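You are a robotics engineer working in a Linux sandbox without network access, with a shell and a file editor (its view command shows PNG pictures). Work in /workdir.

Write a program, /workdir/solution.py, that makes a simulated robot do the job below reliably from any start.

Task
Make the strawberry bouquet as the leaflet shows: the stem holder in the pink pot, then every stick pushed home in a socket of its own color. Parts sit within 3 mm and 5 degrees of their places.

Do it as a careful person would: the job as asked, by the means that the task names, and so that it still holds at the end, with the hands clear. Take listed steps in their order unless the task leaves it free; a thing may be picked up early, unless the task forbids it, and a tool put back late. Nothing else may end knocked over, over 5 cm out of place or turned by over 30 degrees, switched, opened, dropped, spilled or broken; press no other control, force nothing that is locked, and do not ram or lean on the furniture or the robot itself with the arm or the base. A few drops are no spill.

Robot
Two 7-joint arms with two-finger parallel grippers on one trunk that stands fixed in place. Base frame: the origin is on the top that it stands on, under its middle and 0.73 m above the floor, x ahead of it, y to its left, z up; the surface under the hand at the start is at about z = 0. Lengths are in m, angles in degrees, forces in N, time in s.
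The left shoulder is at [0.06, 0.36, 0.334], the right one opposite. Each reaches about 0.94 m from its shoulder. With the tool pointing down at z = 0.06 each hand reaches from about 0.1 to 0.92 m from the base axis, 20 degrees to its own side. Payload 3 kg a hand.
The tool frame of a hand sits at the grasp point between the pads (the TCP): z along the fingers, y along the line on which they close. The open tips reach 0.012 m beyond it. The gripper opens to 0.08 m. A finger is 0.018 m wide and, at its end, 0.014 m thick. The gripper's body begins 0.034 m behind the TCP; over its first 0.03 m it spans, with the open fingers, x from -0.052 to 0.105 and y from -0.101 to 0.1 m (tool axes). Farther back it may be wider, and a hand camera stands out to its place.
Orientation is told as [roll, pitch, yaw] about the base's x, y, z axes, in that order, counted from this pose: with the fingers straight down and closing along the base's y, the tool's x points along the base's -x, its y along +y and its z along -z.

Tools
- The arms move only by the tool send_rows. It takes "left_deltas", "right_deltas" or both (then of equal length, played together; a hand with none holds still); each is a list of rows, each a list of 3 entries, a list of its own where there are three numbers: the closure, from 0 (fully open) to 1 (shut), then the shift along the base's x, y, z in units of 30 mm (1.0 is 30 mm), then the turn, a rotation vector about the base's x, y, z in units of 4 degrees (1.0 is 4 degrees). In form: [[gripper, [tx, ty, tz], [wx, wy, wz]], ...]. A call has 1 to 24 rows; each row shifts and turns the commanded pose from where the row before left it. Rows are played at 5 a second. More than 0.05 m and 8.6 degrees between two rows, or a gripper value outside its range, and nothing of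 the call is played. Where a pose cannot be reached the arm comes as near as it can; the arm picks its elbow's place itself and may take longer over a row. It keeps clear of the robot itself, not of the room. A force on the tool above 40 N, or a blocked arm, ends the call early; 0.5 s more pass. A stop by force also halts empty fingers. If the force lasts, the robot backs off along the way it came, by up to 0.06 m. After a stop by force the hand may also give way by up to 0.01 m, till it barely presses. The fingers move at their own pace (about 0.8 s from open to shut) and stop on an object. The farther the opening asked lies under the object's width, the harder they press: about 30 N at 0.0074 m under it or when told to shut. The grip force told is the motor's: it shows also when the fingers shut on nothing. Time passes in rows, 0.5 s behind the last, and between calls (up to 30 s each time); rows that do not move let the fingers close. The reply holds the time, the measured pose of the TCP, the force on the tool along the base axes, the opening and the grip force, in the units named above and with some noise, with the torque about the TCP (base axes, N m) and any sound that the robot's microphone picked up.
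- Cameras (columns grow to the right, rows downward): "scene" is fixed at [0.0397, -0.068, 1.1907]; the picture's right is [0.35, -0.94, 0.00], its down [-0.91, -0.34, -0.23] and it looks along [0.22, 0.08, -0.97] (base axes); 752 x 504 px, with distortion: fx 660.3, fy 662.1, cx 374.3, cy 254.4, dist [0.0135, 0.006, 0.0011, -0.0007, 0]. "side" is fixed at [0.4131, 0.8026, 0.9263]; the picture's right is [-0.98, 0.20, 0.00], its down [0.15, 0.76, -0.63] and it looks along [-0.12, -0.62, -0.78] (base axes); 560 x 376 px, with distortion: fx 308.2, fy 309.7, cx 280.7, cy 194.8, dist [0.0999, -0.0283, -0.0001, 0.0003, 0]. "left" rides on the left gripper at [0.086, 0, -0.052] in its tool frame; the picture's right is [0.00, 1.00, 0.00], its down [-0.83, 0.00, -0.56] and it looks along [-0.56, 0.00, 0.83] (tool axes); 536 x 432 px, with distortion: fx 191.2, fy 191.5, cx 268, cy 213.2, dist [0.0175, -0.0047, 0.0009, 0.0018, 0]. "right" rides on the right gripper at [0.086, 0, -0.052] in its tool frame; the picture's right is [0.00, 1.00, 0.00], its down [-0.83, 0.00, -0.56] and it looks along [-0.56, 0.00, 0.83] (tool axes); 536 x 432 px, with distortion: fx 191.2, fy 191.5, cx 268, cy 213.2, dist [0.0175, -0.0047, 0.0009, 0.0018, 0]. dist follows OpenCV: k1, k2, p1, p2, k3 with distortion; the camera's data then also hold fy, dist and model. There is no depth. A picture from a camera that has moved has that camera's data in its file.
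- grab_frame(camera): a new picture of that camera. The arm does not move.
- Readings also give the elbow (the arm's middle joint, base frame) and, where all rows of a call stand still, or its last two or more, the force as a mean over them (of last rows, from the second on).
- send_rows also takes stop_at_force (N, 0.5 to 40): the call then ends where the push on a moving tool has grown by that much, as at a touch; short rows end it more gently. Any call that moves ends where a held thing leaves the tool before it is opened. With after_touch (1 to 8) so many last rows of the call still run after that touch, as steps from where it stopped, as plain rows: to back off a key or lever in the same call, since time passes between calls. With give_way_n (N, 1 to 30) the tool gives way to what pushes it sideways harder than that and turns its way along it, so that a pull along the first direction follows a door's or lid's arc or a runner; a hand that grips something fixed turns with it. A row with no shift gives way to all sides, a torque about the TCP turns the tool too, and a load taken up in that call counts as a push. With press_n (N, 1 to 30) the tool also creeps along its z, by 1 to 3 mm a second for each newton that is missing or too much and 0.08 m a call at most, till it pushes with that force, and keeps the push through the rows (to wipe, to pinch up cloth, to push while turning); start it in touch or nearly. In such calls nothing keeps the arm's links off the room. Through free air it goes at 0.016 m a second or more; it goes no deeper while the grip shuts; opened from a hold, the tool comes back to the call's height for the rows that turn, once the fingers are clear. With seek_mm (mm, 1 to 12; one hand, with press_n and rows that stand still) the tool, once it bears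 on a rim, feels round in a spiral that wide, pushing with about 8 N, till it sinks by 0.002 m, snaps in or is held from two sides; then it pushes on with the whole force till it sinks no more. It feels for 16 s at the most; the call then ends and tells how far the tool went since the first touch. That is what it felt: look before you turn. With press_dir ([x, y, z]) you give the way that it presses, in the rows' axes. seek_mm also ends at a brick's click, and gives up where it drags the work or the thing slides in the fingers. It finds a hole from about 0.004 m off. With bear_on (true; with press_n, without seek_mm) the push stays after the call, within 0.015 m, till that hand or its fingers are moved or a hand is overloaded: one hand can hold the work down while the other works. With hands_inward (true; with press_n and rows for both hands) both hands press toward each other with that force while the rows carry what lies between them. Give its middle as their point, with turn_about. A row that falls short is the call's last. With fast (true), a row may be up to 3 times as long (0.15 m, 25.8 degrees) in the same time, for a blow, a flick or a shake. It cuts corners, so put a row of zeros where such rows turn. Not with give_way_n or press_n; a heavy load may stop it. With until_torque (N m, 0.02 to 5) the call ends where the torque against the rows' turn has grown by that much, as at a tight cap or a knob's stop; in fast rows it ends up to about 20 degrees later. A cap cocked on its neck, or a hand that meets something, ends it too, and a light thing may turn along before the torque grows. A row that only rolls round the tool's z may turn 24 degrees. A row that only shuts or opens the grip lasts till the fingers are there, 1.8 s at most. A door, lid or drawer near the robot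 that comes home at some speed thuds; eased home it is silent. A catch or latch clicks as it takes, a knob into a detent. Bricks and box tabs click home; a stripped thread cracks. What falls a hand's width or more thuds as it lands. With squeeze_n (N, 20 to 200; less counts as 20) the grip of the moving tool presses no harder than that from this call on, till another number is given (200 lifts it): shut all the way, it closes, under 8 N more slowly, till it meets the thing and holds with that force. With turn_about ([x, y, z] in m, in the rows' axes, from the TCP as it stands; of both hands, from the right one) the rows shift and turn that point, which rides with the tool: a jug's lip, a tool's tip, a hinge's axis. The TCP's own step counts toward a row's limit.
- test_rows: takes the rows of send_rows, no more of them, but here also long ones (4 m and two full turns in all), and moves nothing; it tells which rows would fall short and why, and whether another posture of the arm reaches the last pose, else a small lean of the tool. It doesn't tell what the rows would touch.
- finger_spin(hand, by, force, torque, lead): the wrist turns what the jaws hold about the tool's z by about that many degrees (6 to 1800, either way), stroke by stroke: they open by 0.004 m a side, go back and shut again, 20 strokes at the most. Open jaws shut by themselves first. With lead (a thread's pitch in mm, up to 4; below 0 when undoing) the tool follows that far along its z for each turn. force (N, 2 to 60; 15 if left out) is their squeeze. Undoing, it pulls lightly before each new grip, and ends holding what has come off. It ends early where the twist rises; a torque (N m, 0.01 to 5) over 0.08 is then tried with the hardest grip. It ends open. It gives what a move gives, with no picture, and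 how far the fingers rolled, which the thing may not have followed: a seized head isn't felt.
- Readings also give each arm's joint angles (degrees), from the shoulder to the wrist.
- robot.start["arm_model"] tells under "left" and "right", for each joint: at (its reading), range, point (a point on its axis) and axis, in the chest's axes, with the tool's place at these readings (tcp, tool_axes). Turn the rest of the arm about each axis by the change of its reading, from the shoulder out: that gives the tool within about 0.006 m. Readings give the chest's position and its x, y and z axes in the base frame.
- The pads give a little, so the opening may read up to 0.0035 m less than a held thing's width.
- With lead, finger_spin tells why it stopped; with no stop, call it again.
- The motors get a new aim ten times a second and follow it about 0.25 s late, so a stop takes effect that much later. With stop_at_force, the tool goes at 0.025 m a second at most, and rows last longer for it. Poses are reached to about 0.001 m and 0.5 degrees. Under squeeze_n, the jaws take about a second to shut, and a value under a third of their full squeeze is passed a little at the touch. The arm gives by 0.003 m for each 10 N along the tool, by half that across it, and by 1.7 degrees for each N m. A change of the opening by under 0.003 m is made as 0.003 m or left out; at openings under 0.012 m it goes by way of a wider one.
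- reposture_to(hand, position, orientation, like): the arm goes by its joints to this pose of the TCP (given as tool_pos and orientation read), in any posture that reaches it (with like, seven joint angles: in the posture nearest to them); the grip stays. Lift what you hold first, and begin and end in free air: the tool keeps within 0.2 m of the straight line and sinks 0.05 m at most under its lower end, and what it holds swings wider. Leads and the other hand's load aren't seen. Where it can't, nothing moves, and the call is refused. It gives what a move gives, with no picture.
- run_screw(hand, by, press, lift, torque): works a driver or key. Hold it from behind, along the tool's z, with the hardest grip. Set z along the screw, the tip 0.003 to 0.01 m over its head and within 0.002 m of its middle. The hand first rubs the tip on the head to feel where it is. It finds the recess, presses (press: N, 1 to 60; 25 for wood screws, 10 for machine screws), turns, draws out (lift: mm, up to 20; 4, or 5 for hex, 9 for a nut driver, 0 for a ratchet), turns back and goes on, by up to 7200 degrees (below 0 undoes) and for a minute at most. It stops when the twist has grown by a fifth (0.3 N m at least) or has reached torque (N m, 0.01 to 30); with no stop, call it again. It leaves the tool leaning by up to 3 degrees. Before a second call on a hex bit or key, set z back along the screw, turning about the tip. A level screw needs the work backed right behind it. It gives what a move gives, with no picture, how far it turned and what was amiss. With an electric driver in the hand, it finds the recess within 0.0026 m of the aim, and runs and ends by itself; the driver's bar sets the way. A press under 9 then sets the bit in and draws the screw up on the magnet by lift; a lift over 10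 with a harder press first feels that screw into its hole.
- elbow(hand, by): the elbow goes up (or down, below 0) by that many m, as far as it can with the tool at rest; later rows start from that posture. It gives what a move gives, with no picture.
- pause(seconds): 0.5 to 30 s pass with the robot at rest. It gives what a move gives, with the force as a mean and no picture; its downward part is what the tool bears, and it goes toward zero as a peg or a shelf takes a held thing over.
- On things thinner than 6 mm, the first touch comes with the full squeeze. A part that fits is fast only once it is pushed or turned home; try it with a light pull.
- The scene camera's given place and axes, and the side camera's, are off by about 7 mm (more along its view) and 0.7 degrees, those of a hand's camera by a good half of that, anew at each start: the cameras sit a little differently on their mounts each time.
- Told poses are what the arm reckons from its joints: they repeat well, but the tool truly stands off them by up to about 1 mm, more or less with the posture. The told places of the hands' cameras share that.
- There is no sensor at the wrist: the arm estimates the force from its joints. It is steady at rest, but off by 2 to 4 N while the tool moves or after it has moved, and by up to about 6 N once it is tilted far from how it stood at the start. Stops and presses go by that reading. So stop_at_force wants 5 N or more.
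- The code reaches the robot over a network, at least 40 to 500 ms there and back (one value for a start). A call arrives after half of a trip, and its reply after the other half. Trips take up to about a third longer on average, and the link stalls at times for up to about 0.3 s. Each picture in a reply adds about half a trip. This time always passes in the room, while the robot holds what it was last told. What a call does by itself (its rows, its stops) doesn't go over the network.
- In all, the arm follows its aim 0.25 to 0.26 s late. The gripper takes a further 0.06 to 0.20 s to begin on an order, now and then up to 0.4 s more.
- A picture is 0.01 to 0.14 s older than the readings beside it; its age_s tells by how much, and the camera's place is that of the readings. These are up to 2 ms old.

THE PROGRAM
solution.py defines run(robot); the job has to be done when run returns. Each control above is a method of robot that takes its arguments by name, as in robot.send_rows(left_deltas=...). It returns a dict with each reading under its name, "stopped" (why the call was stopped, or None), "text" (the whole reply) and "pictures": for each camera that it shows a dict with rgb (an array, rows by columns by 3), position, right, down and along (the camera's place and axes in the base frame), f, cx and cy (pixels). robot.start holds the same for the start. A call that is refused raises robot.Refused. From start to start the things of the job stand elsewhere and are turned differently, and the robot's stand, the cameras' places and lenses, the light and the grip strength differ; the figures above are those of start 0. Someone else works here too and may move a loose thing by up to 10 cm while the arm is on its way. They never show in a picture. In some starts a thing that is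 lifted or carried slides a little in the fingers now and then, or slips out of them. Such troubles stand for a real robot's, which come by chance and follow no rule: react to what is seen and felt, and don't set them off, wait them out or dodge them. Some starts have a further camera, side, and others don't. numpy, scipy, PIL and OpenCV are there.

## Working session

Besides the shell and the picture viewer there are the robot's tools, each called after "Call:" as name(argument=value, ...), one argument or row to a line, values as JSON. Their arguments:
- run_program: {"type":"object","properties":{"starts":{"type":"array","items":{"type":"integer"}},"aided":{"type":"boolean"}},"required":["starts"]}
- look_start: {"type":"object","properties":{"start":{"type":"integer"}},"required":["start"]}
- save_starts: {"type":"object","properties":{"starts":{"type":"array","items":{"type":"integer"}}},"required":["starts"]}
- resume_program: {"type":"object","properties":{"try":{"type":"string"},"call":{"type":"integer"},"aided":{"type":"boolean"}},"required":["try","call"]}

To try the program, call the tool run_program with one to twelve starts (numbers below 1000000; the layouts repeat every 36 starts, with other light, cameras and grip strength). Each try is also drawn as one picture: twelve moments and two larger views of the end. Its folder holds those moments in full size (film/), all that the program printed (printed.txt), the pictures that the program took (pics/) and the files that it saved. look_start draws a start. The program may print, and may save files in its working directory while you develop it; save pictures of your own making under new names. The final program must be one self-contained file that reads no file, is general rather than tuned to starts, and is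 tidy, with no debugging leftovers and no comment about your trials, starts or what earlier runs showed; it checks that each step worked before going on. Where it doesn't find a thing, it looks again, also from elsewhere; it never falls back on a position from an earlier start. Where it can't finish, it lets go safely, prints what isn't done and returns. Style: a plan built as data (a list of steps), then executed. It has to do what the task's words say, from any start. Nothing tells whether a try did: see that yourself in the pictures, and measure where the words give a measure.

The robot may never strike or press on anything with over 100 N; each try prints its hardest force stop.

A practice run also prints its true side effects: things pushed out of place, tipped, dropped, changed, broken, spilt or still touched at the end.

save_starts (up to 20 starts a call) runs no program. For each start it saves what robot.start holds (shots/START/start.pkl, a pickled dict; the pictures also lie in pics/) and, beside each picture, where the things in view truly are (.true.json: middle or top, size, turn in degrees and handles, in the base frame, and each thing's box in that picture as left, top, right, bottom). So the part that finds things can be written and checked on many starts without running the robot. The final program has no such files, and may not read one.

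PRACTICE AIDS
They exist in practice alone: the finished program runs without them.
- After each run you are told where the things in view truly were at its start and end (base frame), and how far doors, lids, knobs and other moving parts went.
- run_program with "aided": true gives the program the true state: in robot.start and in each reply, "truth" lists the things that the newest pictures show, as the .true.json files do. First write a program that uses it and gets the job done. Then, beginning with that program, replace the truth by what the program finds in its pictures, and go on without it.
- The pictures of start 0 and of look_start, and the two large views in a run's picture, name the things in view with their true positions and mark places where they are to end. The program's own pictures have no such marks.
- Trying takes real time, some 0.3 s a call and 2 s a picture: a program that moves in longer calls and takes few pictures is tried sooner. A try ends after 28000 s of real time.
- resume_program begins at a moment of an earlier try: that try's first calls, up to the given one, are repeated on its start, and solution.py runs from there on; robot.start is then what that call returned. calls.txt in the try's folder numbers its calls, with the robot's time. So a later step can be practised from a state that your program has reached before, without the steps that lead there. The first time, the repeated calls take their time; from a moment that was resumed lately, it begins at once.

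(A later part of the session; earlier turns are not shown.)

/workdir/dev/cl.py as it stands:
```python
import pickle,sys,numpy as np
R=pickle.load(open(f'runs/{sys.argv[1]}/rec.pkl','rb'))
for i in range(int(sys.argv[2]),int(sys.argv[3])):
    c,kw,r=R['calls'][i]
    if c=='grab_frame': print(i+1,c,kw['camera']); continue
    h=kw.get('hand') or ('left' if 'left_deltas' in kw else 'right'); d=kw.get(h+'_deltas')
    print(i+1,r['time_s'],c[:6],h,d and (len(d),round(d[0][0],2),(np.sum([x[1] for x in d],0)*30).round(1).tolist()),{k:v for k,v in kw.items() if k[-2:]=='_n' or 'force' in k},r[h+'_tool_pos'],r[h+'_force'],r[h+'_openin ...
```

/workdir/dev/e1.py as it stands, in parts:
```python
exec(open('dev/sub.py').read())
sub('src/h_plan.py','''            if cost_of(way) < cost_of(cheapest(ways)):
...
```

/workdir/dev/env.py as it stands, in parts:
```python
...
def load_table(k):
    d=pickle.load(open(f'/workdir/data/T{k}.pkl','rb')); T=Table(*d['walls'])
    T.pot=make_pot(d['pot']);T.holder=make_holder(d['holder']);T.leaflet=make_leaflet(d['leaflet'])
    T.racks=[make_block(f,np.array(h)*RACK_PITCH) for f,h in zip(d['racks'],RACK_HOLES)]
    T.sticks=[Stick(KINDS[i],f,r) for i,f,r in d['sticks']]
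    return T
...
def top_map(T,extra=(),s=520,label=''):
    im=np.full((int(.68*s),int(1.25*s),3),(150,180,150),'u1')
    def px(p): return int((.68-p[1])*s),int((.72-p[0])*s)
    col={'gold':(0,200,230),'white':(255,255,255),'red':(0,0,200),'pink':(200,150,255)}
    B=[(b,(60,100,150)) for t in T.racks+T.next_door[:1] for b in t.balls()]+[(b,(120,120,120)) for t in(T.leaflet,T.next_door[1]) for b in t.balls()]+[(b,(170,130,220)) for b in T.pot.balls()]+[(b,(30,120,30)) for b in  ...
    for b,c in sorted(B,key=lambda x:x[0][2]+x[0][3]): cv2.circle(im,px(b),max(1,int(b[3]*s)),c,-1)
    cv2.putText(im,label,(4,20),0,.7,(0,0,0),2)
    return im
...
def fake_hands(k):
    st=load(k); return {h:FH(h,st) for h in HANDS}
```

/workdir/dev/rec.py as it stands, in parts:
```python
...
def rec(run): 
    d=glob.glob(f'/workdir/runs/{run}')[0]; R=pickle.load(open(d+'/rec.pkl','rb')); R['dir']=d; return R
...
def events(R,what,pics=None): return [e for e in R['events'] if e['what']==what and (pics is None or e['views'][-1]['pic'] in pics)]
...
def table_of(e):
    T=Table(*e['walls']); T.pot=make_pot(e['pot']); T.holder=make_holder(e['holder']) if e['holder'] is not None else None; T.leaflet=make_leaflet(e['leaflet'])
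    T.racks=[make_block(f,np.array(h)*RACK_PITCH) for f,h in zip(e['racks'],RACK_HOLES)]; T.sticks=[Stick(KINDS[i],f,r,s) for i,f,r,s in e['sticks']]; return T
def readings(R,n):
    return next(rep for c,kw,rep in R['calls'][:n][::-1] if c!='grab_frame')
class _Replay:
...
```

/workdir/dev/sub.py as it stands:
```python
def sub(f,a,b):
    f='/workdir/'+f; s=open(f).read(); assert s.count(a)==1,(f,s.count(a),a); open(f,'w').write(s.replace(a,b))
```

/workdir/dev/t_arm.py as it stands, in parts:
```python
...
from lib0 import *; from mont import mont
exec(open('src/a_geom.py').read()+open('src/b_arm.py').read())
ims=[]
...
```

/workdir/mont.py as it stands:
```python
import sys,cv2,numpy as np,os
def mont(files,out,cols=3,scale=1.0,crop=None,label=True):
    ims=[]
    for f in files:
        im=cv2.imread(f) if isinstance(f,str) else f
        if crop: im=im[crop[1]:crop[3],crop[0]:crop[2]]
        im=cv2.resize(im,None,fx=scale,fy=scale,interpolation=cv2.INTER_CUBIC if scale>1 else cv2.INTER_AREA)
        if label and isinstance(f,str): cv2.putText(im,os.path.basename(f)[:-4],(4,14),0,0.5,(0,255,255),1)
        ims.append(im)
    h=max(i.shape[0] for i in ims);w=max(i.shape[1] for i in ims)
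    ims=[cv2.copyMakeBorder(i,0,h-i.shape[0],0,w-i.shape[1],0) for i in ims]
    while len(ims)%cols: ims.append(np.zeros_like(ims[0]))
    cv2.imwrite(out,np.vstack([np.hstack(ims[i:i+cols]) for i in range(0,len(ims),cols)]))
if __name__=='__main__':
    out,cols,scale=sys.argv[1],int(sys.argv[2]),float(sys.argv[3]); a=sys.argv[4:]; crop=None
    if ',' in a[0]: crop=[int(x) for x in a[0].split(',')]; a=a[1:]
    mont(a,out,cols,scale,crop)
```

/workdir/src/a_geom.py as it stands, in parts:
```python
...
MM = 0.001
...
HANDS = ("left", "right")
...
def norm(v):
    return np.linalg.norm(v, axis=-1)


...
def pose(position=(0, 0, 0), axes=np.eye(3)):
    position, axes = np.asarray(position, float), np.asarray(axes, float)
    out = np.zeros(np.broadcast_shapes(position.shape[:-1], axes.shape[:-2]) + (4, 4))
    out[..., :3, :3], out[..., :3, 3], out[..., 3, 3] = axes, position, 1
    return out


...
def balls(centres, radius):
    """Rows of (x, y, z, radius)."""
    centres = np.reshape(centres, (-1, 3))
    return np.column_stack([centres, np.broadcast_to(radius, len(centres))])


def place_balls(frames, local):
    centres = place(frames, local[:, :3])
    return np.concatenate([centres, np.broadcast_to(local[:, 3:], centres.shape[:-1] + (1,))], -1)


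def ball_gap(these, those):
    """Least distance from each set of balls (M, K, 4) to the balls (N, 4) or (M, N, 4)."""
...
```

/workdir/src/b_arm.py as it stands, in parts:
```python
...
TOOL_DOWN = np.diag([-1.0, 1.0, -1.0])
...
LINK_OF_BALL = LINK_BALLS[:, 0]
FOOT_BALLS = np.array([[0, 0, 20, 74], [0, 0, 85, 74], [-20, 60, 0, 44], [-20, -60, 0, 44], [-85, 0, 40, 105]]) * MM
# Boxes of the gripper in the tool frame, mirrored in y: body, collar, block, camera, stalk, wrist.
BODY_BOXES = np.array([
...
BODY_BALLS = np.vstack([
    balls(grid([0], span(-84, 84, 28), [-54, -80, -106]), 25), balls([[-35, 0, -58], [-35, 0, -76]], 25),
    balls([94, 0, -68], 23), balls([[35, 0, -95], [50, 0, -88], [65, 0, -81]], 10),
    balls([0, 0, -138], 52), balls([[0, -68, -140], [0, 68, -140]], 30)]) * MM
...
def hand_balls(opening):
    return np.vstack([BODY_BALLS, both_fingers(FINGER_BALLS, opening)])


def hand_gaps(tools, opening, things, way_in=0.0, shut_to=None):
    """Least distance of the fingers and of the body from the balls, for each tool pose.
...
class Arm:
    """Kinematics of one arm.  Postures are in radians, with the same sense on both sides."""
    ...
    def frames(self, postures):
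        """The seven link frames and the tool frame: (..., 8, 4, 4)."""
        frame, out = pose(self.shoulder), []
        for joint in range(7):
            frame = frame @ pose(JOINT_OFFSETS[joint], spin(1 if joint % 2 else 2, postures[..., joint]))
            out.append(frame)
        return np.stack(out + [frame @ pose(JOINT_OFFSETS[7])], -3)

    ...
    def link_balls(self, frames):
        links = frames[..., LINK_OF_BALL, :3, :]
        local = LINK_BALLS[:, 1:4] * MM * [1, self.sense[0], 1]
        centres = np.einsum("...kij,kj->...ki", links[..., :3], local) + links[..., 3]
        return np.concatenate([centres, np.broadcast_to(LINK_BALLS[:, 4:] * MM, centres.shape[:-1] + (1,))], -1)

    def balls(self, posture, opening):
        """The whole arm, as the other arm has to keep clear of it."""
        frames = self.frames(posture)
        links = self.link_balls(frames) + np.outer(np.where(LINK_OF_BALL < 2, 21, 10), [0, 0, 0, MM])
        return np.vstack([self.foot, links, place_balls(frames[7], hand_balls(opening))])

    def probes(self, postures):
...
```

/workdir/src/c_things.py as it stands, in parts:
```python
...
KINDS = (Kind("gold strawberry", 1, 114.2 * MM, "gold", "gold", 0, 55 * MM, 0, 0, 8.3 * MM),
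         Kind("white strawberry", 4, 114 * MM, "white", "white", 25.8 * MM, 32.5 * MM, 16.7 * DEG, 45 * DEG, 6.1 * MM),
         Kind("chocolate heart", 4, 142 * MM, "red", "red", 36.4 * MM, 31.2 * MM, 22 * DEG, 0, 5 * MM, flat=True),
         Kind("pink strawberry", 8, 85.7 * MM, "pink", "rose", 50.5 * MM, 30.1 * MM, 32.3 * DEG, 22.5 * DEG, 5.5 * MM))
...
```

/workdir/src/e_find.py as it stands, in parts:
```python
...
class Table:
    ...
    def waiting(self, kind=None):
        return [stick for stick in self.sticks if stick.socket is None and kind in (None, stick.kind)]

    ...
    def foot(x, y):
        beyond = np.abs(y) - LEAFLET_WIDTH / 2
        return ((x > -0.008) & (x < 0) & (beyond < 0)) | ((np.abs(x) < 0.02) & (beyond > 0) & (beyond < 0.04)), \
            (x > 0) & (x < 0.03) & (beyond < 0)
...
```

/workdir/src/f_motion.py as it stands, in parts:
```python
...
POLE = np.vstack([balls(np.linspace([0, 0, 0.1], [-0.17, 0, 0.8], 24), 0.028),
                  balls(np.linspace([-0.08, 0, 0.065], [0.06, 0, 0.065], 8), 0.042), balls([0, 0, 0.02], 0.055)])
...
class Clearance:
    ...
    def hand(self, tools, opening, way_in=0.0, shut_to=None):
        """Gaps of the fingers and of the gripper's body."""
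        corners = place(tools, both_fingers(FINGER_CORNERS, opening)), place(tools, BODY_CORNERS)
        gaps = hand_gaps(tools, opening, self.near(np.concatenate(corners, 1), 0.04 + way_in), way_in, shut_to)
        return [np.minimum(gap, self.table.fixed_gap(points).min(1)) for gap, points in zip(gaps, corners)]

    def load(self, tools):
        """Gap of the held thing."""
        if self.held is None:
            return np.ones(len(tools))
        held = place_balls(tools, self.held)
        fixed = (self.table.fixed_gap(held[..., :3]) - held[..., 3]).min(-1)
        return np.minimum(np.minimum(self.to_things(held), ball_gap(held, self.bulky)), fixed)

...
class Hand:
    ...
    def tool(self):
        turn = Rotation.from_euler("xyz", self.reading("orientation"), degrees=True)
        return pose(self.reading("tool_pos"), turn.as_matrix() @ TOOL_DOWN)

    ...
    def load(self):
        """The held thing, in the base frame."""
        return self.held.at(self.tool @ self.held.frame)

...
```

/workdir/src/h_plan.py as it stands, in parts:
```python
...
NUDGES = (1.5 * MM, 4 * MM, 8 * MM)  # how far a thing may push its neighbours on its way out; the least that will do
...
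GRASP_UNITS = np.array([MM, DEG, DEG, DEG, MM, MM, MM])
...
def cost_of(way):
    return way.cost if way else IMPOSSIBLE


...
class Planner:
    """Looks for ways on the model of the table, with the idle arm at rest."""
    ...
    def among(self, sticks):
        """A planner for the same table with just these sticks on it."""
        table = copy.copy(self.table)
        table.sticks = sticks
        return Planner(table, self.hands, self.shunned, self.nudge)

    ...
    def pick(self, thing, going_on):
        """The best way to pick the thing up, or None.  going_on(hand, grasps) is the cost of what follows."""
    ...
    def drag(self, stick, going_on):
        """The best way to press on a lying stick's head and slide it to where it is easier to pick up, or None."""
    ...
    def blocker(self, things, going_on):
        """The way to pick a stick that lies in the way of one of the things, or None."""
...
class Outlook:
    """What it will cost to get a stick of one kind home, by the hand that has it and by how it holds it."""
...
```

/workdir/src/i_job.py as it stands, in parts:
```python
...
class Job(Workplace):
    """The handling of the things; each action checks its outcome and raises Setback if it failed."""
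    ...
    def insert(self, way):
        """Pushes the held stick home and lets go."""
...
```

```bash
cd /workdir && cat runs/044_start310/log.txt | cut -c1-170 | head -60; python3 - <<'EOF'
import pickle
R=pickle.load(open('runs/044_start310/rec.pkl','rb'))
n=0
for i,(c,kw,r) in enumerate(R['calls']):
    if c=='send_rows' and i>52 and 'stop_at_force' in kw and n<4 and ('short' in r['text'] or 'reach' in r['text']):
        n+=1; print(i+1,r['text'][:700].replace('\n',' | ')); print()
EOF
```

```text
50 SURVEY pics 1-14 sticks 17 loose 9 planted 0 seated False
50   PICK left holder [.45,.06,.0] set [0,0,0,0,0,0,0] cost 0.1 exit 1 call 38
64     see#15 holder  ev 0.69 [] d [-0.9,1.3,1.4] 0deg err [0.0,1.0,0.9]
69     shut 13.7 of 16.0 grips 32.0 0.0
83     hold#16 was 0.49 ev 0.52 [] at [1.4,0.3,46.6] tip [-0.8,0.1,-57.0] err [0.7,-0.1,1.9]
83     see#16 pot  ev 0.77 [] d [-1.7,1.1,-0.4] 0deg err [-0.3,0.3,-0.4]
83   SET DOWN [.315,-.096,.096] call 48
88     touch short 6.9
92     see#17 holder  ev 0.52 [] d [-0.2,-0.3,1.2] 0deg err [-0.5,0.0,0.4]
92   PICK left gold [.213,-.425,.016] set [109,132,-134,15,5,3,9] cost 12.2 exit 2 call 53
101     see#18 gold  ev 0.65 [.53,.91,.5] d [-0.4,-0.2,-0.9] 0deg err [-0.7,-0.9,0.2] tilt 0
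Another way is needed: the left hand was held up (refused: out of reach).
105   PICK left gold [.213,-.425,.016] set [109,-150,44,9,5,0,5] cost 13.7 exit 2 call 59
115     see#19 gold  ev 0.64 [.5,.9,.5] d [-0.5,1.1,-0.9] 0deg err [-0.5,0.3,0.0] tilt 0
118     see#20 gold  ev 0.62 [.51,.85,.5] d [0.0,0.3,-0.1] 0deg err [-0.4,0.7,-0.2] tilt -0
Another way is needed: the left hand was held up (refused: out of reach).
121   PICK left gold [.213,-.425,.016] set [109,-133,45,15,5,0,8] cost 15.4 exit 2 call 70
140     see#21 gold  ev 0.58 [.44,.84,.5] d [-0.1,1.6,-1.4] 0deg err [-0.2,0.9,-0.4] tilt 0
Another way is needed: the left hand was held up (refused: out of reach).
144   PICK left gold [.213,-.425,.016] set [109,134,-133,15,2,-1,7] cost 17.1 exit 2 call 79
153     see#22 gold  ev 0.67 [.55,.9,.5] d [-0.7,-0.1,-1.0] 0deg err [-0.9,-0.9,0.2] tilt 0
Another way is needed: the left hand was held up (refused: out of reach).
157   PICK left gold [.213,-.425,.016] set [108,-134,49,15,8,1,7] cost 20.9 exit 2 call 87
168     see#23 gold  ev 0.61 [.47,.88,.5] d [-0.3,1.6,-2.0] 0deg err [-0.5,0.8,-0.6] tilt 1
Another way is needed: the left hand was held up (refused: out of reach).
172   PICK left gold [.213,-.425,.016] set [101,-149,36,15,3,-2,7] cost 21.2 exit 2 call 95
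185     see#24 gold  ev 0.63 [.5,.9,.5] d [-0.6,1.2,-0.9] 0deg err [-0.6,0.5,0.1] tilt 0
187     see#25 gold  ev 0.56 [.39,.89,.5] d [-0.1,0.5,-0.1] 0deg err [-0.6,1.0,-0.1] tilt 0
Another way is needed: the left hand was held up (refused: out of reach).
240 SURVEY pics 26-39 sticks 17 loose 9 planted 0 seated True
295 SURVEY pics 40-53 sticks 17 loose 9 planted 0 seated True
Not done: the last look over the bouquet.
Not done: 1 of the sockets for a gold strawberry are empty.
Not done: 4 of the sockets for a white strawberry are empty.
Not done: 4 of the sockets for a chocolate heart are empty.
Not done: 8 of the sockets for a pink strawberry are empty.
58 time_s: 103.5 | left_tool_pos: [0.2033, -0.2886, 0.0666] | left_orientation: [14.5, -33.7, -106.6] | left_force: [1.3, -0.2, -0.2] | left_moment: [0.19, 0.54, -0.57] | left_opening: 0.0216 | left_grip_force: 0.1 | left_joint angles: [68.8, 41.4, 10.6, 120.1, 9.5, -17.5, -37.7] | left_elbow: [0.1429, 0.103, 0.517] | left hand out of reach, approached as far as the arm can: row 7 (row 7: the arm would meet the robot's body; short by 0.004 m and 0.0 degrees) | right_tool_pos: [0.5802, -0.3446, 0.5338] | right_orientation: [3.3, 4.0, -1.7] | right_force: [-0.4, -0.4, -0.9] | right_moment: [0.05, -0.1, 0.03] | right_opening: 0.08 | right_grip_force: 0.2 | right_joint angles: [42.0, -4.3, -39.7, 91.9, 0.9, 95.1, 4.4] | right_elbow

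67 time_s: 118.4 | left_tool_pos: [0.203, -0.2866, 0.0492] | left_orientation: [-13.0, 51.7, 78.7] | left_force: [1.8, -2.5, -1.4] | left_moment: [0.07, 0.64, -0.39] | left_opening: 0.0126 | left_grip_force: 0.1 | left_joint angles: [100.1, 43.3, -21.9, 108.2, 156.5, 25.1, 22.7] | left_elbow: [0.0421, 0.0867, 0.5118] | left hand out of reach, approached as far as the arm can: row 9 (row 9: the arm would meet the robot's body; short by 0.005 m and 0.0 degrees) | right_tool_pos: [0.5802, -0.3446, 0.5338] | right_orientation: [3.3, 4.0, -1.7] | right_force: [-0.4, -0.5, -0.9] | right_moment: [0.03, -0.13, 0.01] | right_opening: 0.08 | right_grip_force: 0.1 | right_joint angles: [42.0, -4.3, -39.7, 91.9, 0.9, 95.1, 4.4] | right_elb

69 time_s: 119.5 | left_tool_pos: [0.203, -0.2866, 0.0493] | left_orientation: [-13.0, 51.7, 78.7] | left_force: [1.8, -2.6, -1.4] | left_moment: [0.08, 0.63, -0.39] | left_opening: 0.0126 | left_grip_force: 0.1 | left_joint angles: [100.1, 43.3, -21.9, 108.2, 156.5, 25.1, 22.7] | left_elbow: [0.0421, 0.0867, 0.5118] | left hand out of reach, approached as far as the arm can: row 1 (row 1: the arm would meet the robot's body; short by 0.005 m and 0.0 degrees) | right_tool_pos: [0.5802, -0.3446, 0.5338] | right_orientation: [3.3, 4.0, -1.7] | right_force: [-0.3, -0.3, -1.1] | right_moment: [0.03, -0.11, -0.02] | right_opening: 0.08 | right_grip_force: 0.0 | right_joint angles: [42.0, -4.3, -39.7, 91.9, 0.9, 95.1, 4.4] | right_el

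78 time_s: 142.6 | left_tool_pos: [0.2013, -0.2877, 0.0655] | left_orientation: [-14.1, 34.5, 73.4] | left_force: [1.7, -0.8, 0.8] | left_moment: [0.19, 0.58, -0.12] | left_opening: 0.0195 | left_grip_force: 0.0 | left_joint angles: [57.0, 44.8, 13.7, 99.6, -124.8, -2.0, -93.1] | left_elbow: [0.1961, 0.115, 0.5019] | left hand out of reach, approached as far as the arm can: row 6 (row 6: the arm would meet the robot's body; short by 0.003 m and 0.0 degrees) | right_tool_pos: [0.5801, -0.3449, 0.5338] | right_orientation: [3.3, 3.9, -1.7] | right_force: [-0.7, -0.9, -0.5] | right_moment: [0.1, -0.11, -0.05] | right_opening: 0.08 | right_grip_force: 0.1 | right_joint angles: [42.0, -4.3, -39.7, 91.9, 0.8, 95.1, 4.3] | right_elbow
```

```bash
cd /workdir && python3 - <<'EOF'
import cv2,sys
sys.path.insert(0,'.')
from mont import mont
d='runs/043_start321/pics/'
ims=[]
for n in ['914_left','919_left','925_right','931_right','956_left','1000_right','1005_right','1007_right','1012_right']:
    im=cv2.imread(d+n+'.png'); cv2.putText(im,n,(4,16),0,.6,(0,255,255),2); ims.append(im)
mont(ims,'v/a.png',3,1.0)
EOF
```

```text
(no output)
```

View /workdir/v/a.png

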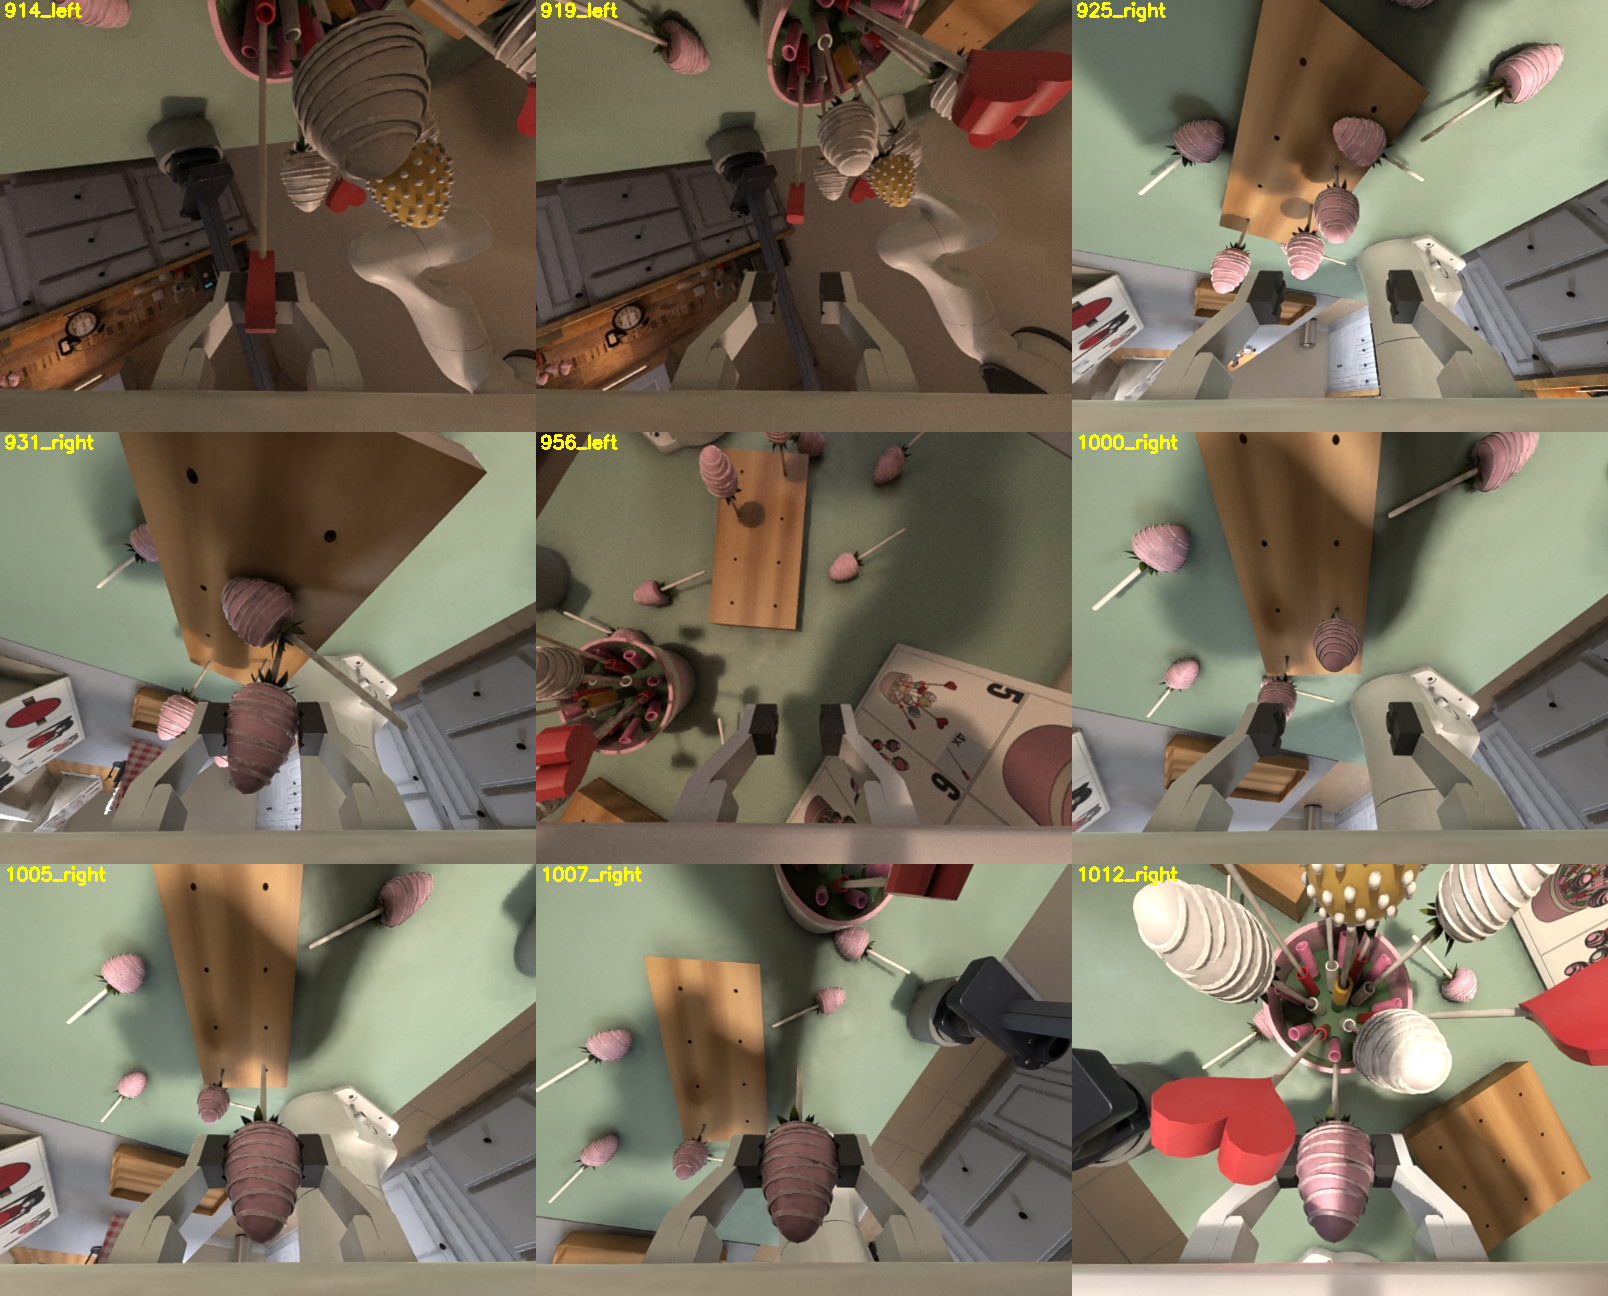

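```bash
cd /workdir && cat > dev/t_310.py <<'EOF'
exec(open('dev/rec.py').read())
R=rec('044_start310'); P=_Replay(R); J=Job(P); S=events(R,'survey'); T=table_of(S[1]); J.table=T
for i,(c,kw,r) in enumerate(R['calls']):
    if c=='send_rows' and "robot's body" in r['text']:
        J.readings=r; h=J.hands['left']; o=J.hands['right']; ob=o.arm.balls(o.posture,o.opening)
        hb=place_balls(h.tool,BODY_BALLS); g=norm(hb[:,None,:3]-ob[:,:3])-hb[:,3:]-ob[:,3]; a,b=np.unravel_index(g.argmin(),g.shape)
        lb=h.arm.link_balls(h.arm.frames(h.posture)); g2=norm(lb[:,None,:3]-ob[:,:3])-lb[:,3:]-ob[:,3]; a2,b2=np.unravel_index(g2.argmin(),g2.shape)
        print(i+1,'hand gap %.0f'%(g.min()*1e3),(BODY_BALLS[a]*1e3).round(),hb[a,:3],'vs',b,ob[b],'links %.0f'%(g2.min()*1e3),a2,b2,'boxes',np.round(hand_gaps(h.tool[None],h.opening,ob),3).ravel(),'pole %.0f'%(1e3*ball_gap(lb[None],POLE)[0]))
J.readings=readings(R,S[1]['calls']); g=T.waiting(KINDS[0]); out=Outlook(J.planner,KINDS[0])
for nudge in NUDGES:
    p=Planner(T,J.hands,[],nudge); t=time.time(); w=p.pick(g[0],out.going_on); print('pick',w and (w.hand.name,w.cost),time.time()-t); t=time.time()
    w=p.drag(g[0],out.going_on); print('drag',w and (w.hand.name,w.cost,w.exit,w.tool[:3,2]),time.time()-t)
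print(g[0].position,g[0].tip,T.racks[1].frame)
cv2.imwrite('v/a.png',top_map(T,np.vstack([h.arm.foot for h in J.hands.values()]),900))
EOF
python3 dev/t_310.py; grep -h -E "DRAG|PICK.*gold" runs/029_start58/log.txt runs/030_start94/log.txt runs/036_start202/log.txt | head; grep -l "robot's body" runs/*/calls.txt | head -3; ls runs | grep -E "start(33|69|105)$"; grep -h "PICK.*pink \[.2[67].,.2[01]" runs/*start69/log.txt
```

```text
58 hand gap 30 [  0. -84. -54.  25.] [ 0.117 -0.245  0.093] vs 1 [ 0.06  -0.36   0.085  0.074] links 85 27 6 boxes [0.04  0.022] pole 82
67 hand gap 32 [  0.  84. -54.  25.] [ 0.116 -0.242  0.07 ] vs 1 [ 0.06  -0.36   0.085  0.074] links 72 23 6 boxes [0.04  0.023] pole 29
69 hand gap 32 [  0.  84. -54.  25.] [ 0.116 -0.242  0.07 ] vs 1 [ 0.06  -0.36   0.085  0.074] links 72 23 6 boxes [0.04  0.023] pole 29
78 hand gap 14 [ 94.   0. -68.  23.] [ 0.174 -0.321  0.173] vs 5 [ 0.06  -0.36   0.169  0.083] links 88 27 6 boxes [0.04  0.015] pole 169
86 hand gap 30 [  0. -84. -54.  25.] [ 0.113 -0.243  0.089] vs 1 [ 0.06  -0.36   0.085  0.074] links 84 27 6 boxes [0.04  0.023] pole 168
94 hand gap 4 [ 94.   0. -68.  23.] [ 0.162 -0.32   0.173] vs 5 [ 0.06  -0.36   0.169  0.083] links 81 27 6 boxes [0.04  0.004] pole 159
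103 hand gap 32 [  0.  84. -54.  25.] [ 0.124 -0.246  0.072] vs 1 [ 0.06  -0.36   0.085  0.074] links 75 23 6 boxes [0.04  0.023] pole 61
105 hand gap 32 [  0.  84. -54.  25.] [ 0.124 -0.246  0.072] vs 1 [ 0.06  -0.36   0.085  0.074] links 75 23 6 boxes [0.04  0.023] pole 61
pick ('left', np.float64(13.945358154116327)) 0.44616246223449707
drag None 1.1884551048278809
pick ('left', np.float64(12.873804025447482)) 0.4827702045440674
drag None 1.2006077766418457
pick None 0.5259077548980713
drag None 1.2884070873260498
[ 0.212 -0.425  0.016] [ 0.204 -0.312  0.028] [[-0.002  1.     0.     0.331]
 [-1.    -0.002 -0.    -0.341]
 [-0.    -0.     1.     0.   ]
 [ 0.     0.     0.     1.   ]]
59 DRAG right red [.529,-.432,.006] by [.04,.005,.0] z [.0,.0,-1.0] cost 4.2 call 38
136 DRAG left pink [.491,.242,.016] by [.014,.037,.0] z [.0,.0,-1.0] cost 1.9 call 77
218 DRAG left white [.35,-.218,.016] by [.066,.046,.0] z [.09,-.15,-.98] cost 6.3 call 120
307 DRAG left red [.281,-.21,.007] by [-.026,.031,.0] z [.0,.0,-1.0] cost 7.0 call 164
393 DRAG left pink [.399,.158,.016] by [.027,.029,.0] z [.0,.0,-1.0] cost 2.2 call 208
494 DRAG left gold [.212,-.425,.016] by [-.009,.12,.0] z [-.43,-.25,-.87] cost 12.7 call 250
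585   PICK left gold [.202,-.308,.016] set [85,110,225,0,2,0,9] cost 5.4 exit 1 call 302
520 DRAG left gold [.212,-.425,.016] by [-.009,.12,.0] z [-.43,-.25,-.87] cost 12.6 call 253
618   PICK left gold [.147,-.428,.013] set [89,100,-164,7,9,1,7] cost 10.4 exit 1 call 305
648   PICK left gold [.147,-.428,.013] set [90,105,-153,14,8,-1,8] cost 14.6 exit 1 call 316
031_start69
670   PICK right pink [.273,.21,.092] set [0,-10,60,0,4,0,8] cost 0.6 exit 1 call 380
```

```bash
cd /workdir && cat > dev/t_310b.py <<'EOF'
exec(open('dev/rec.py').read())
R=rec('044_start310'); P=_Replay(R); J=Job(P); S=events(R,'survey'); T=table_of(S[1]); J.table=T
J.readings=readings(R,S[1]['calls']); g=T.waiting(KINDS[0])[0]; out=Outlook(J.planner,KINDS[0])
def show(tag,w): print(tag,w and (w.hand.name,round(w.cost,1),w.thing.kind.colour,w.thing.position,(w.grasp.settings/GRASP_UNITS).round(),'z',w.tool[:3,2],'y',w.tool[:3,1],'at',w.tool[:3,3],w.exit),flush=True)
for grow in (0,20):
    for h in J.hands.values(): h.arm.foot=place_balls(pose(h.arm.shoulder*[1,1,0]),FOOT_BALLS+np.outer([1,1,0,0,0],[0,0,0,grow*MM]))
    p=Planner(T,J.hands,[]); print('GROW',grow)
    for i in range(2): show('pick all',p.pick(g,out.going_on))
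    show('drag all',p.drag(g,out.going_on))
    q=p.among([g])
    for i in range(3): show('pick alone',q.pick(g,out.going_on))
    show('drag alone',q.drag(g,out.going_on))
    show('blocker',p.blocker([g],out.going_on))
EOF
python3 dev/t_310b.py; grep -A14 "DRAG left gold" runs/030_start94/log.txt | cut -c1-150 | head -30; python3 dev/cl.py 030_start94 253 266; python3 dev/cl.py 029_start58 250 264
```

```text
GROW 0
pick all ('left', np.float64(13.9), 'gold', array([ 0.212, -0.425,  0.016]), array([ 107., -135.,   44.,   15.,    7.,   -0.,    8.]), 'z', array([-0.028, -0.632, -0.774]), 'y', array([-0.991,  0.118, -0.061]), 'at', array([ 0.205, -0.314,  0.033]), [array([-0.001,  0.02 ,  0.02 ]), array([-0.001,  0.02 ,  0.11 ])])
pick all ('left', np.float64(12.9), 'gold', array([ 0.212, -0.425,  0.016]), array([ 109., -134.,   53.,   15.,    5.,    0.,    4.]), 'z', array([ 0.078, -0.611, -0.788]), 'y', array([-0.969,  0.139, -0.204]), 'at', array([ 0.204, -0.314,  0.032]), [array([-0.001,  0.02 ,  0.02 ]), array([-0.001,  0.02 ,  0.11 ])])
drag all None
pick alone ('left', np.float64(14.7), 'gold', array([ 0.212, -0.425,  0.016]), array([ 109., -149.,   43.,    8.,    6.,    0.,    5.]), 'z', array([-0.003, -0.802, -0.597]), 'y', array([-1.   ,  0.002,  0.002]), 'at', array([ 0.204, -0.312,  0.031]), [array([-0.001,  0.02 ,  0.02 ]), array([-0.001,  0.02 ,  0.11 ])])
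pick alone ('left', np.float64(13.0), 'gold', array([ 0.212, -0.425,  0.016]), array([ 109.,  134., -126.,   15.,    3.,   -2.,    7.]), 'z', array([ 0.097, -0.607, -0.789]), 'y', array([ 0.963, -0.142,  0.228]), 'at', array([ 0.203, -0.315,  0.03 ]), [array([-0.001,  0.02 ,  0.02 ]), array([-0.001,  0.02 ,  0.11 ])])
pick alone ('left', np.float64(13.1), 'gold', array([ 0.212, -0.425,  0.016]), array([ 105., -143.,   49.,   15.,    6.,   -0.,    8.]), 'z', array([ 0.039, -0.727, -0.685]), 'y', array([-0.982,  0.1  , -0.161]), 'at', array([ 0.205, -0.316,  0.031]), [array([-0.001,  0.02 ,  0.02 ]), array([-0.001,  0.02 ,  0.11 ])])
drag alone ('left', np.float64(11.5), 'gold', array([ 0.212, -0.425,  0.016]), array([0., 0., 0., 0., 0., 0., 0.]), 'z', array([-0.433, -0.25 , -0.866]), 'y', array([ 0.5  , -0.866,  0.   ]), 'at', array([ 0.211, -0.426,  0.047]), [array([-0.006,  0.08 ,  0.   ])])
blocker None
GROW 20
pick all None
pick all None
drag all None
pick alone None
pick alone None
pick alone None
drag alone ('left', np.float64(12.0), 'gold', array([ 0.212, -0.425,  0.016]), array([0., 0., 0., 0., 0., 0., 0.]), 'z', array([-0.433, -0.25 , -0.866]), 'y', array([ 0.5  , -0.866,  0.   ]), 'at', array([ 0.211, -0.426,  0.047]), [array([-0.009,  0.12 ,  0.   ])])
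blocker ('right', np.float64(1.0), 'white', array([ 0.273, -0.403,  0.119]), array([  0.,  40., 210.,   0.,   4.,   0.,   8.]), 'z', array([-0.34 ,  0.577, -0.743]), 'y', array([-0.868, -0.497,  0.012]), 'at', array([ 0.275, -0.405,  0.121]), [array([0.  , 0.  , 0.11])])
494 DRAG left gold [.212,-.425,.016] by [-.009,.12,.0] z [-.43,-.25,-.87] cost 12.7 call 250
521     see#78 gold  ev 0.68 [.58,.87,.74] d [-0.8,1.0,0.3] 0deg err [-1.1,0.0,0.8] tilt 1
534    stop: stopped in row 2 (left hand): the held thing left the tool; the commanded pose is now the measured one
585 SURVEY pics 79-92 sticks 17 loose 12 planted 0 seated True
585   PICK left gold [.202,-.308,.016] set [85,110,225,0,2,0,9] cost 5.4 exit 1 call 302
601     see#93 gold  ev 0.61 [.52,.78,.5] d [0.3,-0.3,1.1] 1deg err [0.1,-0.6,0.4] tilt -1
603     see#94 gold  ev 0.54 [.43,.77,.5] d [-0.1,0.7,-0.6] 1deg err [0.0,0.0,0.2] tilt -0
608     shut 3.0 of 4.0 grips 36.6 0.1
620     see#95 gold  ev 0.64 [.61,.71,.91] d [1.3,0.4,0.0] 1deg err [-0.2,0.0,0.1] tilt -1
620   TAKE right gold [.434,.046,.4] set [0,30,180,0,4,0,8] cost 0.8 exit None call 316
627     shut 32.3 of 35.0 grips 20.9 17.2
635     hold#96 was 0.39 ev 0.55 [.41,.83,.84] at [-0.6,-0.4,2.9] tip [58.3,-1.2,100.7] err [-0.4,0.2,0.0] tilt 0 dtip [1.8,1.5,-0.2] TIP
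635   INSERT right 0 cost 0.0 call 324
644     hold#97 was 0.32 ev 0.51 [.38,.77,.87] dtip [0.8,0.5,-0.9] 
644     see#97 pot  ev 0.84 [] d [-0.3,1.3,-0.4] 0deg err [0.7,0.9,-0.4]
254 517.4 repost left None {} [0.4588, -0.2333, 0.2217] [0.5, -0.1, -1.5] 0.0236 
255 519.3 repost left None {} [0.2419, -0.408, 0.2369] [0.6, -0.7, -1.4] 0.0236 
256 521.1 repost left None {} [0.2404, -0.4089, 0.1074] [0.2, -0.3, -1.1] 0.0236 
257 grab_frame left
258 524.7 send_r left (14, 0.7, [-30.3, -16.6, -60.6]) {'stop_at_force': 7} [0.2106, -0.4257, 0.047] [0.8, 0.4, -1.6] 0.0236 
259 526.2 send_r left (5, 0.7, [0.0, 0.0, 0.0]) {'press_n': 5} [0.2108, -0.4264, 0.0413] [0.7, -0.2, 4.6] 0.0239 
260 531.6 send_r left (24, 0.7, [-6.8, 95.8, 0.0]) {'stop_at_force': 15, 'press_n': 5} [0.2029, -0.3315, 0.0408] [-0.3, -3.4, 5.0] 0.0243 
261 533.4 send_r left (6, 0.7, [-1.7, 23.9, 0.0]) {'stop_at_force': 15, 'press_n': 5} [0.2015, -0.3076, 0.0408] [-0.8, -2.4, 6.7] 0.0243 
262 534.3 send_r left (8, 0.7, [30.5, 17.6, 60.5]) {'stop_at_force': 20} [0.2065, -0.3031, 0.0455] [-1.9, -1.3, -1.3] 0.0236 stopped in row 2 (left hand): the held thing left the tool; the commanded pose is now the 
263 536.0 repost left None {} [0.2065, -0.3035, 0.1751] [0.1, -0.3, -1.6] 0.0236 
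264 537.3 repost left None {} [0.3325, -0.3204, 0.2381] [-0.4, -0.4, -1.7] 0.0236 
265 539.0 repost left None {} [0.5134, -0.1292, 0.2354] [-0.3, -1.8, -1.5] 0.0236 
266 541.5 repost left None {} [0.6051, 0.1053, 0.3457] [0.2, -0.8, -1.7] 0.0236 Traceback (most recent call last):
  File "/workdir/dev/cl.py", line 4, in <module>
    c,kw,r=R['calls'][i]
           ~~~~~~~~~~^^^
IndexError: list index out of range
```

View /workdir/v/a.png

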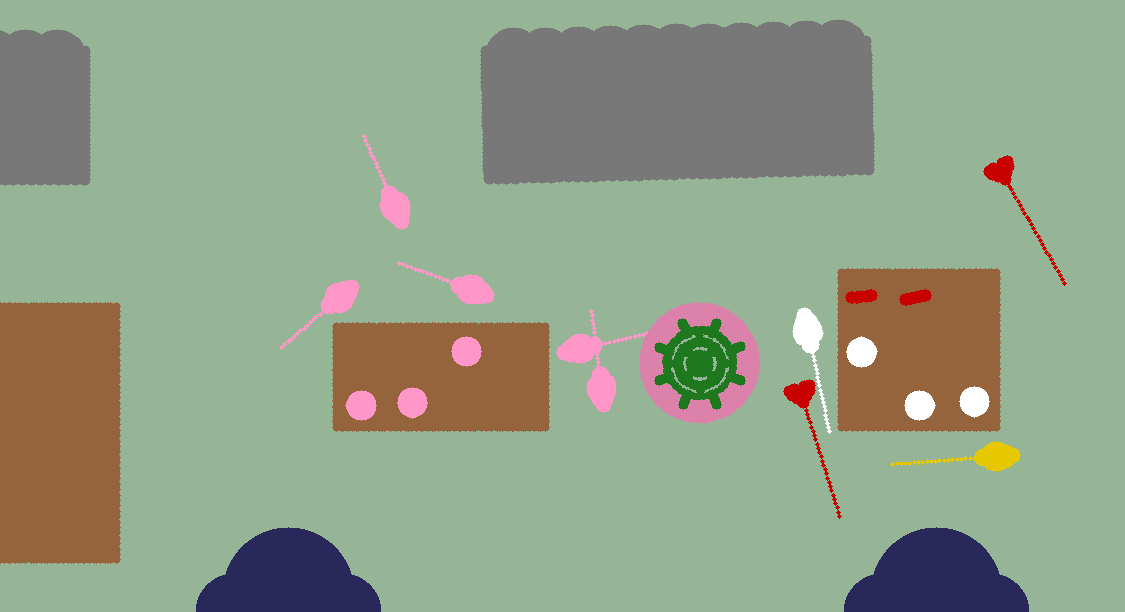

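```bash
cd /workdir && cat > dev/t_foot.py <<'EOF'
exec(open('dev/rec.py').read())
rows=[]
for d in sorted(glob.glob('runs/0[34]*/rec.pkl')):
    try: R=pickle.load(open(d,'rb'))
    except Exception: continue
    arms={h:Arm(h,R['start']) for h in HANDS}
    for i,(c,kw,r) in enumerate(R['calls']):
        if c=='grab_frame': continue
        h=kw.get('hand') or ('left' if 'left_deltas' in kw else 'right')
        p=np.array(r[h+'_tool_pos'])
        if p[0]>.36 or p[2]>.25: continue
        tool=pose(p,Rotation.from_euler('xyz',r[h+'_orientation'],degrees=True).as_matrix()@TOOL_DOWN)
        hb=place_balls(tool,BODY_BALLS[:21])
        for o in HANDS:
            g=norm(hb[:,None,:3]-arms[o].foot[:2,:3])-hb[:,3:]-arms[o].foot[:2,3]; a,b=np.unravel_index(g.argmin(),g.shape)
            if g.min()<.045: rows.append((o==h,round(g.min()*1e3),d.split('/')[1],i+1,b,round(hb[a,2],3),"robot's body" in r['text']))
for r in sorted(rows): print(*r)
EOF
python3 dev/t_foot.py | awk '{k=$1" "$2" "$3" "$7} !(k in s){s[k]=1; print}' | head -70; cat dev/t_lift.py | head -30
```

```text
False 27 042_start275 338 1 0.095 False
False 27 042_start275 340 1 0.091 True
False 28 042_start254 201 1 0.092 False
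False 28 042_start254 203 1 0.092 True
False 29 034_start152 470 1 0.113 False
False 29 042_start254 285 1 0.089 True
False 29 042_start254 299 1 0.08 False
False 30 034_start146 284 1 0.104 False
False 30 034_start152 471 1 0.113 False
False 30 036_start187 153 1 0.093 False
False 30 036_start202 315 1 0.113 True
False 30 042_start254 283 1 0.092 False
False 30 042_start254 301 1 0.08 True
False 30 044_start310 58 1 0.093 True
False 31 044_start310 78 1 0.092 True
False 32 034_start152 476 1 0.1 False
False 32 044_start310 67 1 0.07 True
False 33 034_start152 475 1 0.1 False
False 33 036_start202 321 1 0.082 False
False 33 042_start262 204 1 0.101 False
False 33 042_start262 206 1 0.102 True
False 34 036_start202 261 1 0.093 False
False 35 030_start94 258 1 0.094 False
False 35 031_start110 275 1 0.132 False
False 35 034_start149 207 1 0.076 False
False 35 036_start202 313 1 0.122 False
False 36 035_start154 263 1 0.078 False
False 37 035_start154 265 1 0.098 False
False 38 036_start187 151 1 0.118 False
False 39 031_start97 74 1 0.095 False
False 39 036_start202 323 1 0.128 False
False 39 036_start209 336 1 0.095 False
False 39 042_start254 315 1 0.056 False
False 40 034_start149 205 1 0.1 False
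False 40 036_start209 335 1 0.095 False
False 40 042_start262 332 1 0.133 True
False 41 035_start154 261 1 0.102 False
False 41 036_start209 333 1 0.093 False
False 41 042_start275 336 1 0.138 False
False 42 035_start149 180 1 0.105 False
False 42 036_start202 319 1 0.104 False
False 43 034_start149 173 1 0.105 False
False 43 044_start310 84 1 0.108 False
False 44 042_start257 182 1 0.105 False
False 44 042_start262 202 1 0.147 False
False 44 044_start310 87 1 0.109 False
False 45 042_start257 181 1 0.105 False
False 45 042_start262 207 1 0.148 False
True 26 042_start280 112 0 0.052 False
True 30 035_start172 110 1 0.088 False
True 31 042_start257 224 1 0.081 False
True 32 042_start257 222 1 0.107 False
True 34 030_start94 163 1 0.098 False
True 36 034_start172 113 1 0.075 False
True 40 042_start280 110 1 0.069 False
True 43 042_start257 220 1 0.152 False
True 44 042_start257 219 1 0.152 False
import pickle,glob,numpy as np,sys
out=[]
for f in sorted(glob.glob('runs/03[1468]*/rec.pkl')):
    C=pickle.load(open(f,'rb'))['calls']
    for i,(c,kw,r) in enumerate(C):
        if c=='send_rows' and kw.get('stop_at_force')==15 and 'press_n' not in kw:
            h='left' if 'left_deltas' in kw else 'right'; p=C[i-1][2]
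            if C[i-1][0]=='send_rows' and 'squeeze_n' in C[i-1][1] and p[h+'_tool_pos'][2]>.08:
                out.append((r[h+'_force'][2],p[h+'_force'][2],np.hypot(*p[h+'_force'][:2]),r[h+'_tool_pos'][2]-p[h+'_tool_pos'][2],f[5:17],i+1))
A=np.array([o[:4] for o in out]); print(len(A),np.percentile(A[:,0],[0,1,2,5,50,95,100]),np.percentile(A[:,0]-A[:,1],[0,1,2,5,50,95,100]),np.percentile(A[:,2],[50,90,95,99]))
for o in sorted(out)[:22]: print(np.round(o[:4],2),o[4:])
```

```bash
cd /workdir && python3 - <<'EOF'
exec(open('dev/sub.py').read())
sub('src/b_arm.py','''        links = self.link_balls(frames) + np.outer(np.where(LINK_OF_BALL < 2, 21, 10), [0, 0, 0, MM])
        return np.vstack([self.foot, links, place_balls(frames[7], hand_balls(opening))])
''','''        body = np.vstack([self.foot, self.link_balls(frames)]) + np.outer(BERTHS, [0, 0, 0, 1])
        return np.vstack([body, place_balls(frames[7], hand_balls(opening))])
''')
sub('src/b_arm.py','''# Boxes of the gripper in the tool frame''','''# How much wider the robot takes the balls of the foot and of the links when it keeps the other arm off them.
BERTHS = np.concatenate([[0, 20, 0, 0, 0], np.where(LINK_OF_BALL < 2, 21, 10)]) * MM
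# Boxes of the gripper in the tool frame''')
EOF
ls data/T*.pkl | wc -l; cat > dev/t_foot2.py <<'EOF'
exec(open('dev/rec.py').read())
for k in map(int,sys.argv[1:]):
    if not os.path.exists(f'data/T{k}.pkl'): continue
    T=load_table(k); H=fake_hands(k)
    for s in T.sticks:
        d=min(norm(s.balls()[:,:2]-h.arm.shoulder[:2]).min() for h in H.values())
        if d>.2 or (s.standing and d>.19): continue
        out=[]
        for grow in (0,20):
            BERTHS[1]=grow*MM; p=Planner(T,H,[])
            out.append('%.1f/%.1f'%(cost_of(p.pick(s,anyhow)),cost_of(p.among([s]).pick(s,anyhow))))
        print(k,s.kind.colour,s.standing,s.position,'%.3f'%d,*out,flush=True)
EOF
(python3 dev/t_foot2.py $(seq 0 2 35) > /tmp/a.txt &  python3 dev/t_foot2.py $(seq 1 2 35) > /tmp/b.txt; wait); sort -n /tmp/a.txt /tmp/b.txt | awk '$(NF)!=$(NF-1)'
```

```text
36
1 white False [ 0.19  -0.293  0.016] 0.134 1.1/1.0 1.1/1.1
2 white False [ 0.196 -0.395  0.016] 0.133 5.1/4.9 7.4/6.0
2 white False [ 0.343 -0.24   0.016] 0.195 3.8/3.7 3.8/3.8
5 white False [ 0.224 -0.321  0.016] 0.163 100.0/15.8 100.0/100.0
5 white False [ 0.3   -0.308  0.046] 0.171 2.2/2.1 2.3/2.1
6 red False [ 0.213 -0.274  0.007] 0.161 100.0/5.3 100.0/4.9
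7 red False [ 0.224 -0.154  0.007] 0.189 100.0/3.7 100.0/3.5
7 white False [ 0.217 -0.236  0.016] 0.155 2.3/1.2 2.5/1.5
8 pink False [0.271 0.486 0.019] 0.184 1.9/1.7 2.0/1.7
10 white False [ 0.188 -0.218  0.016] 0.097 2.5/2.5 2.7/1.4
11 white False [ 0.199 -0.268  0.016] 0.158 1.5/0.9 1.5/1.0
15 gold False [ 0.212 -0.214  0.016] 0.125 1.5/1.2 1.5/1.3
16 white False [ 0.221 -0.19   0.016] 0.145 2.9/1.5 2.8/1.5
19 pink False [0.24  0.269 0.046] 0.192 1.4/1.0 1.5/1.0
22 gold False [ 0.212 -0.427  0.016] 0.147 10.9/10.0 100.0/100.0
22 red False [ 0.282 -0.212  0.007] 0.136 5.0/4.5 5.3/4.2
23 red False [ 0.19  -0.218  0.007] 0.157 5.2/5.1 5.2/5.5
24 pink False [0.331 0.381 0.017] 0.190 6.5/5.9 7.6/5.3
25 gold False [ 0.227 -0.226  0.015] 0.198 5.7/1.7 5.7/1.6
25 white False [ 0.33  -0.245  0.017] 0.184 2.9/2.6 2.8/2.6
27 white False [ 0.12  -0.143  0.016] 0.168 0.8/0.8 0.9/0.8
28 pink False [0.151 0.222 0.017] 0.154 1.0/0.8 1.1/0.9
28 red False [ 0.243 -0.215  0.007] 0.118 4.8/3.9 4.9/4.1
29 red False [ 0.212 -0.231  0.007] 0.167 100.0/6.4 100.0/100.0
30 gold False [ 0.204 -0.19   0.016] 0.127 3.9/2.3 4.0/2.4
30 pink False [0.253 0.256 0.046] 0.136 1.6/0.9 1.7/0.9
30 white False [ 0.287 -0.269  0.046] 0.152 3.0/1.0 3.2/1.0
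32 white False [ 0.206 -0.16   0.016] 0.191 1.6/2.6 1.5/2.6
33 red False [ 0.208 -0.211  0.007] 0.200 3.1/3.0 3.3/2.9
```

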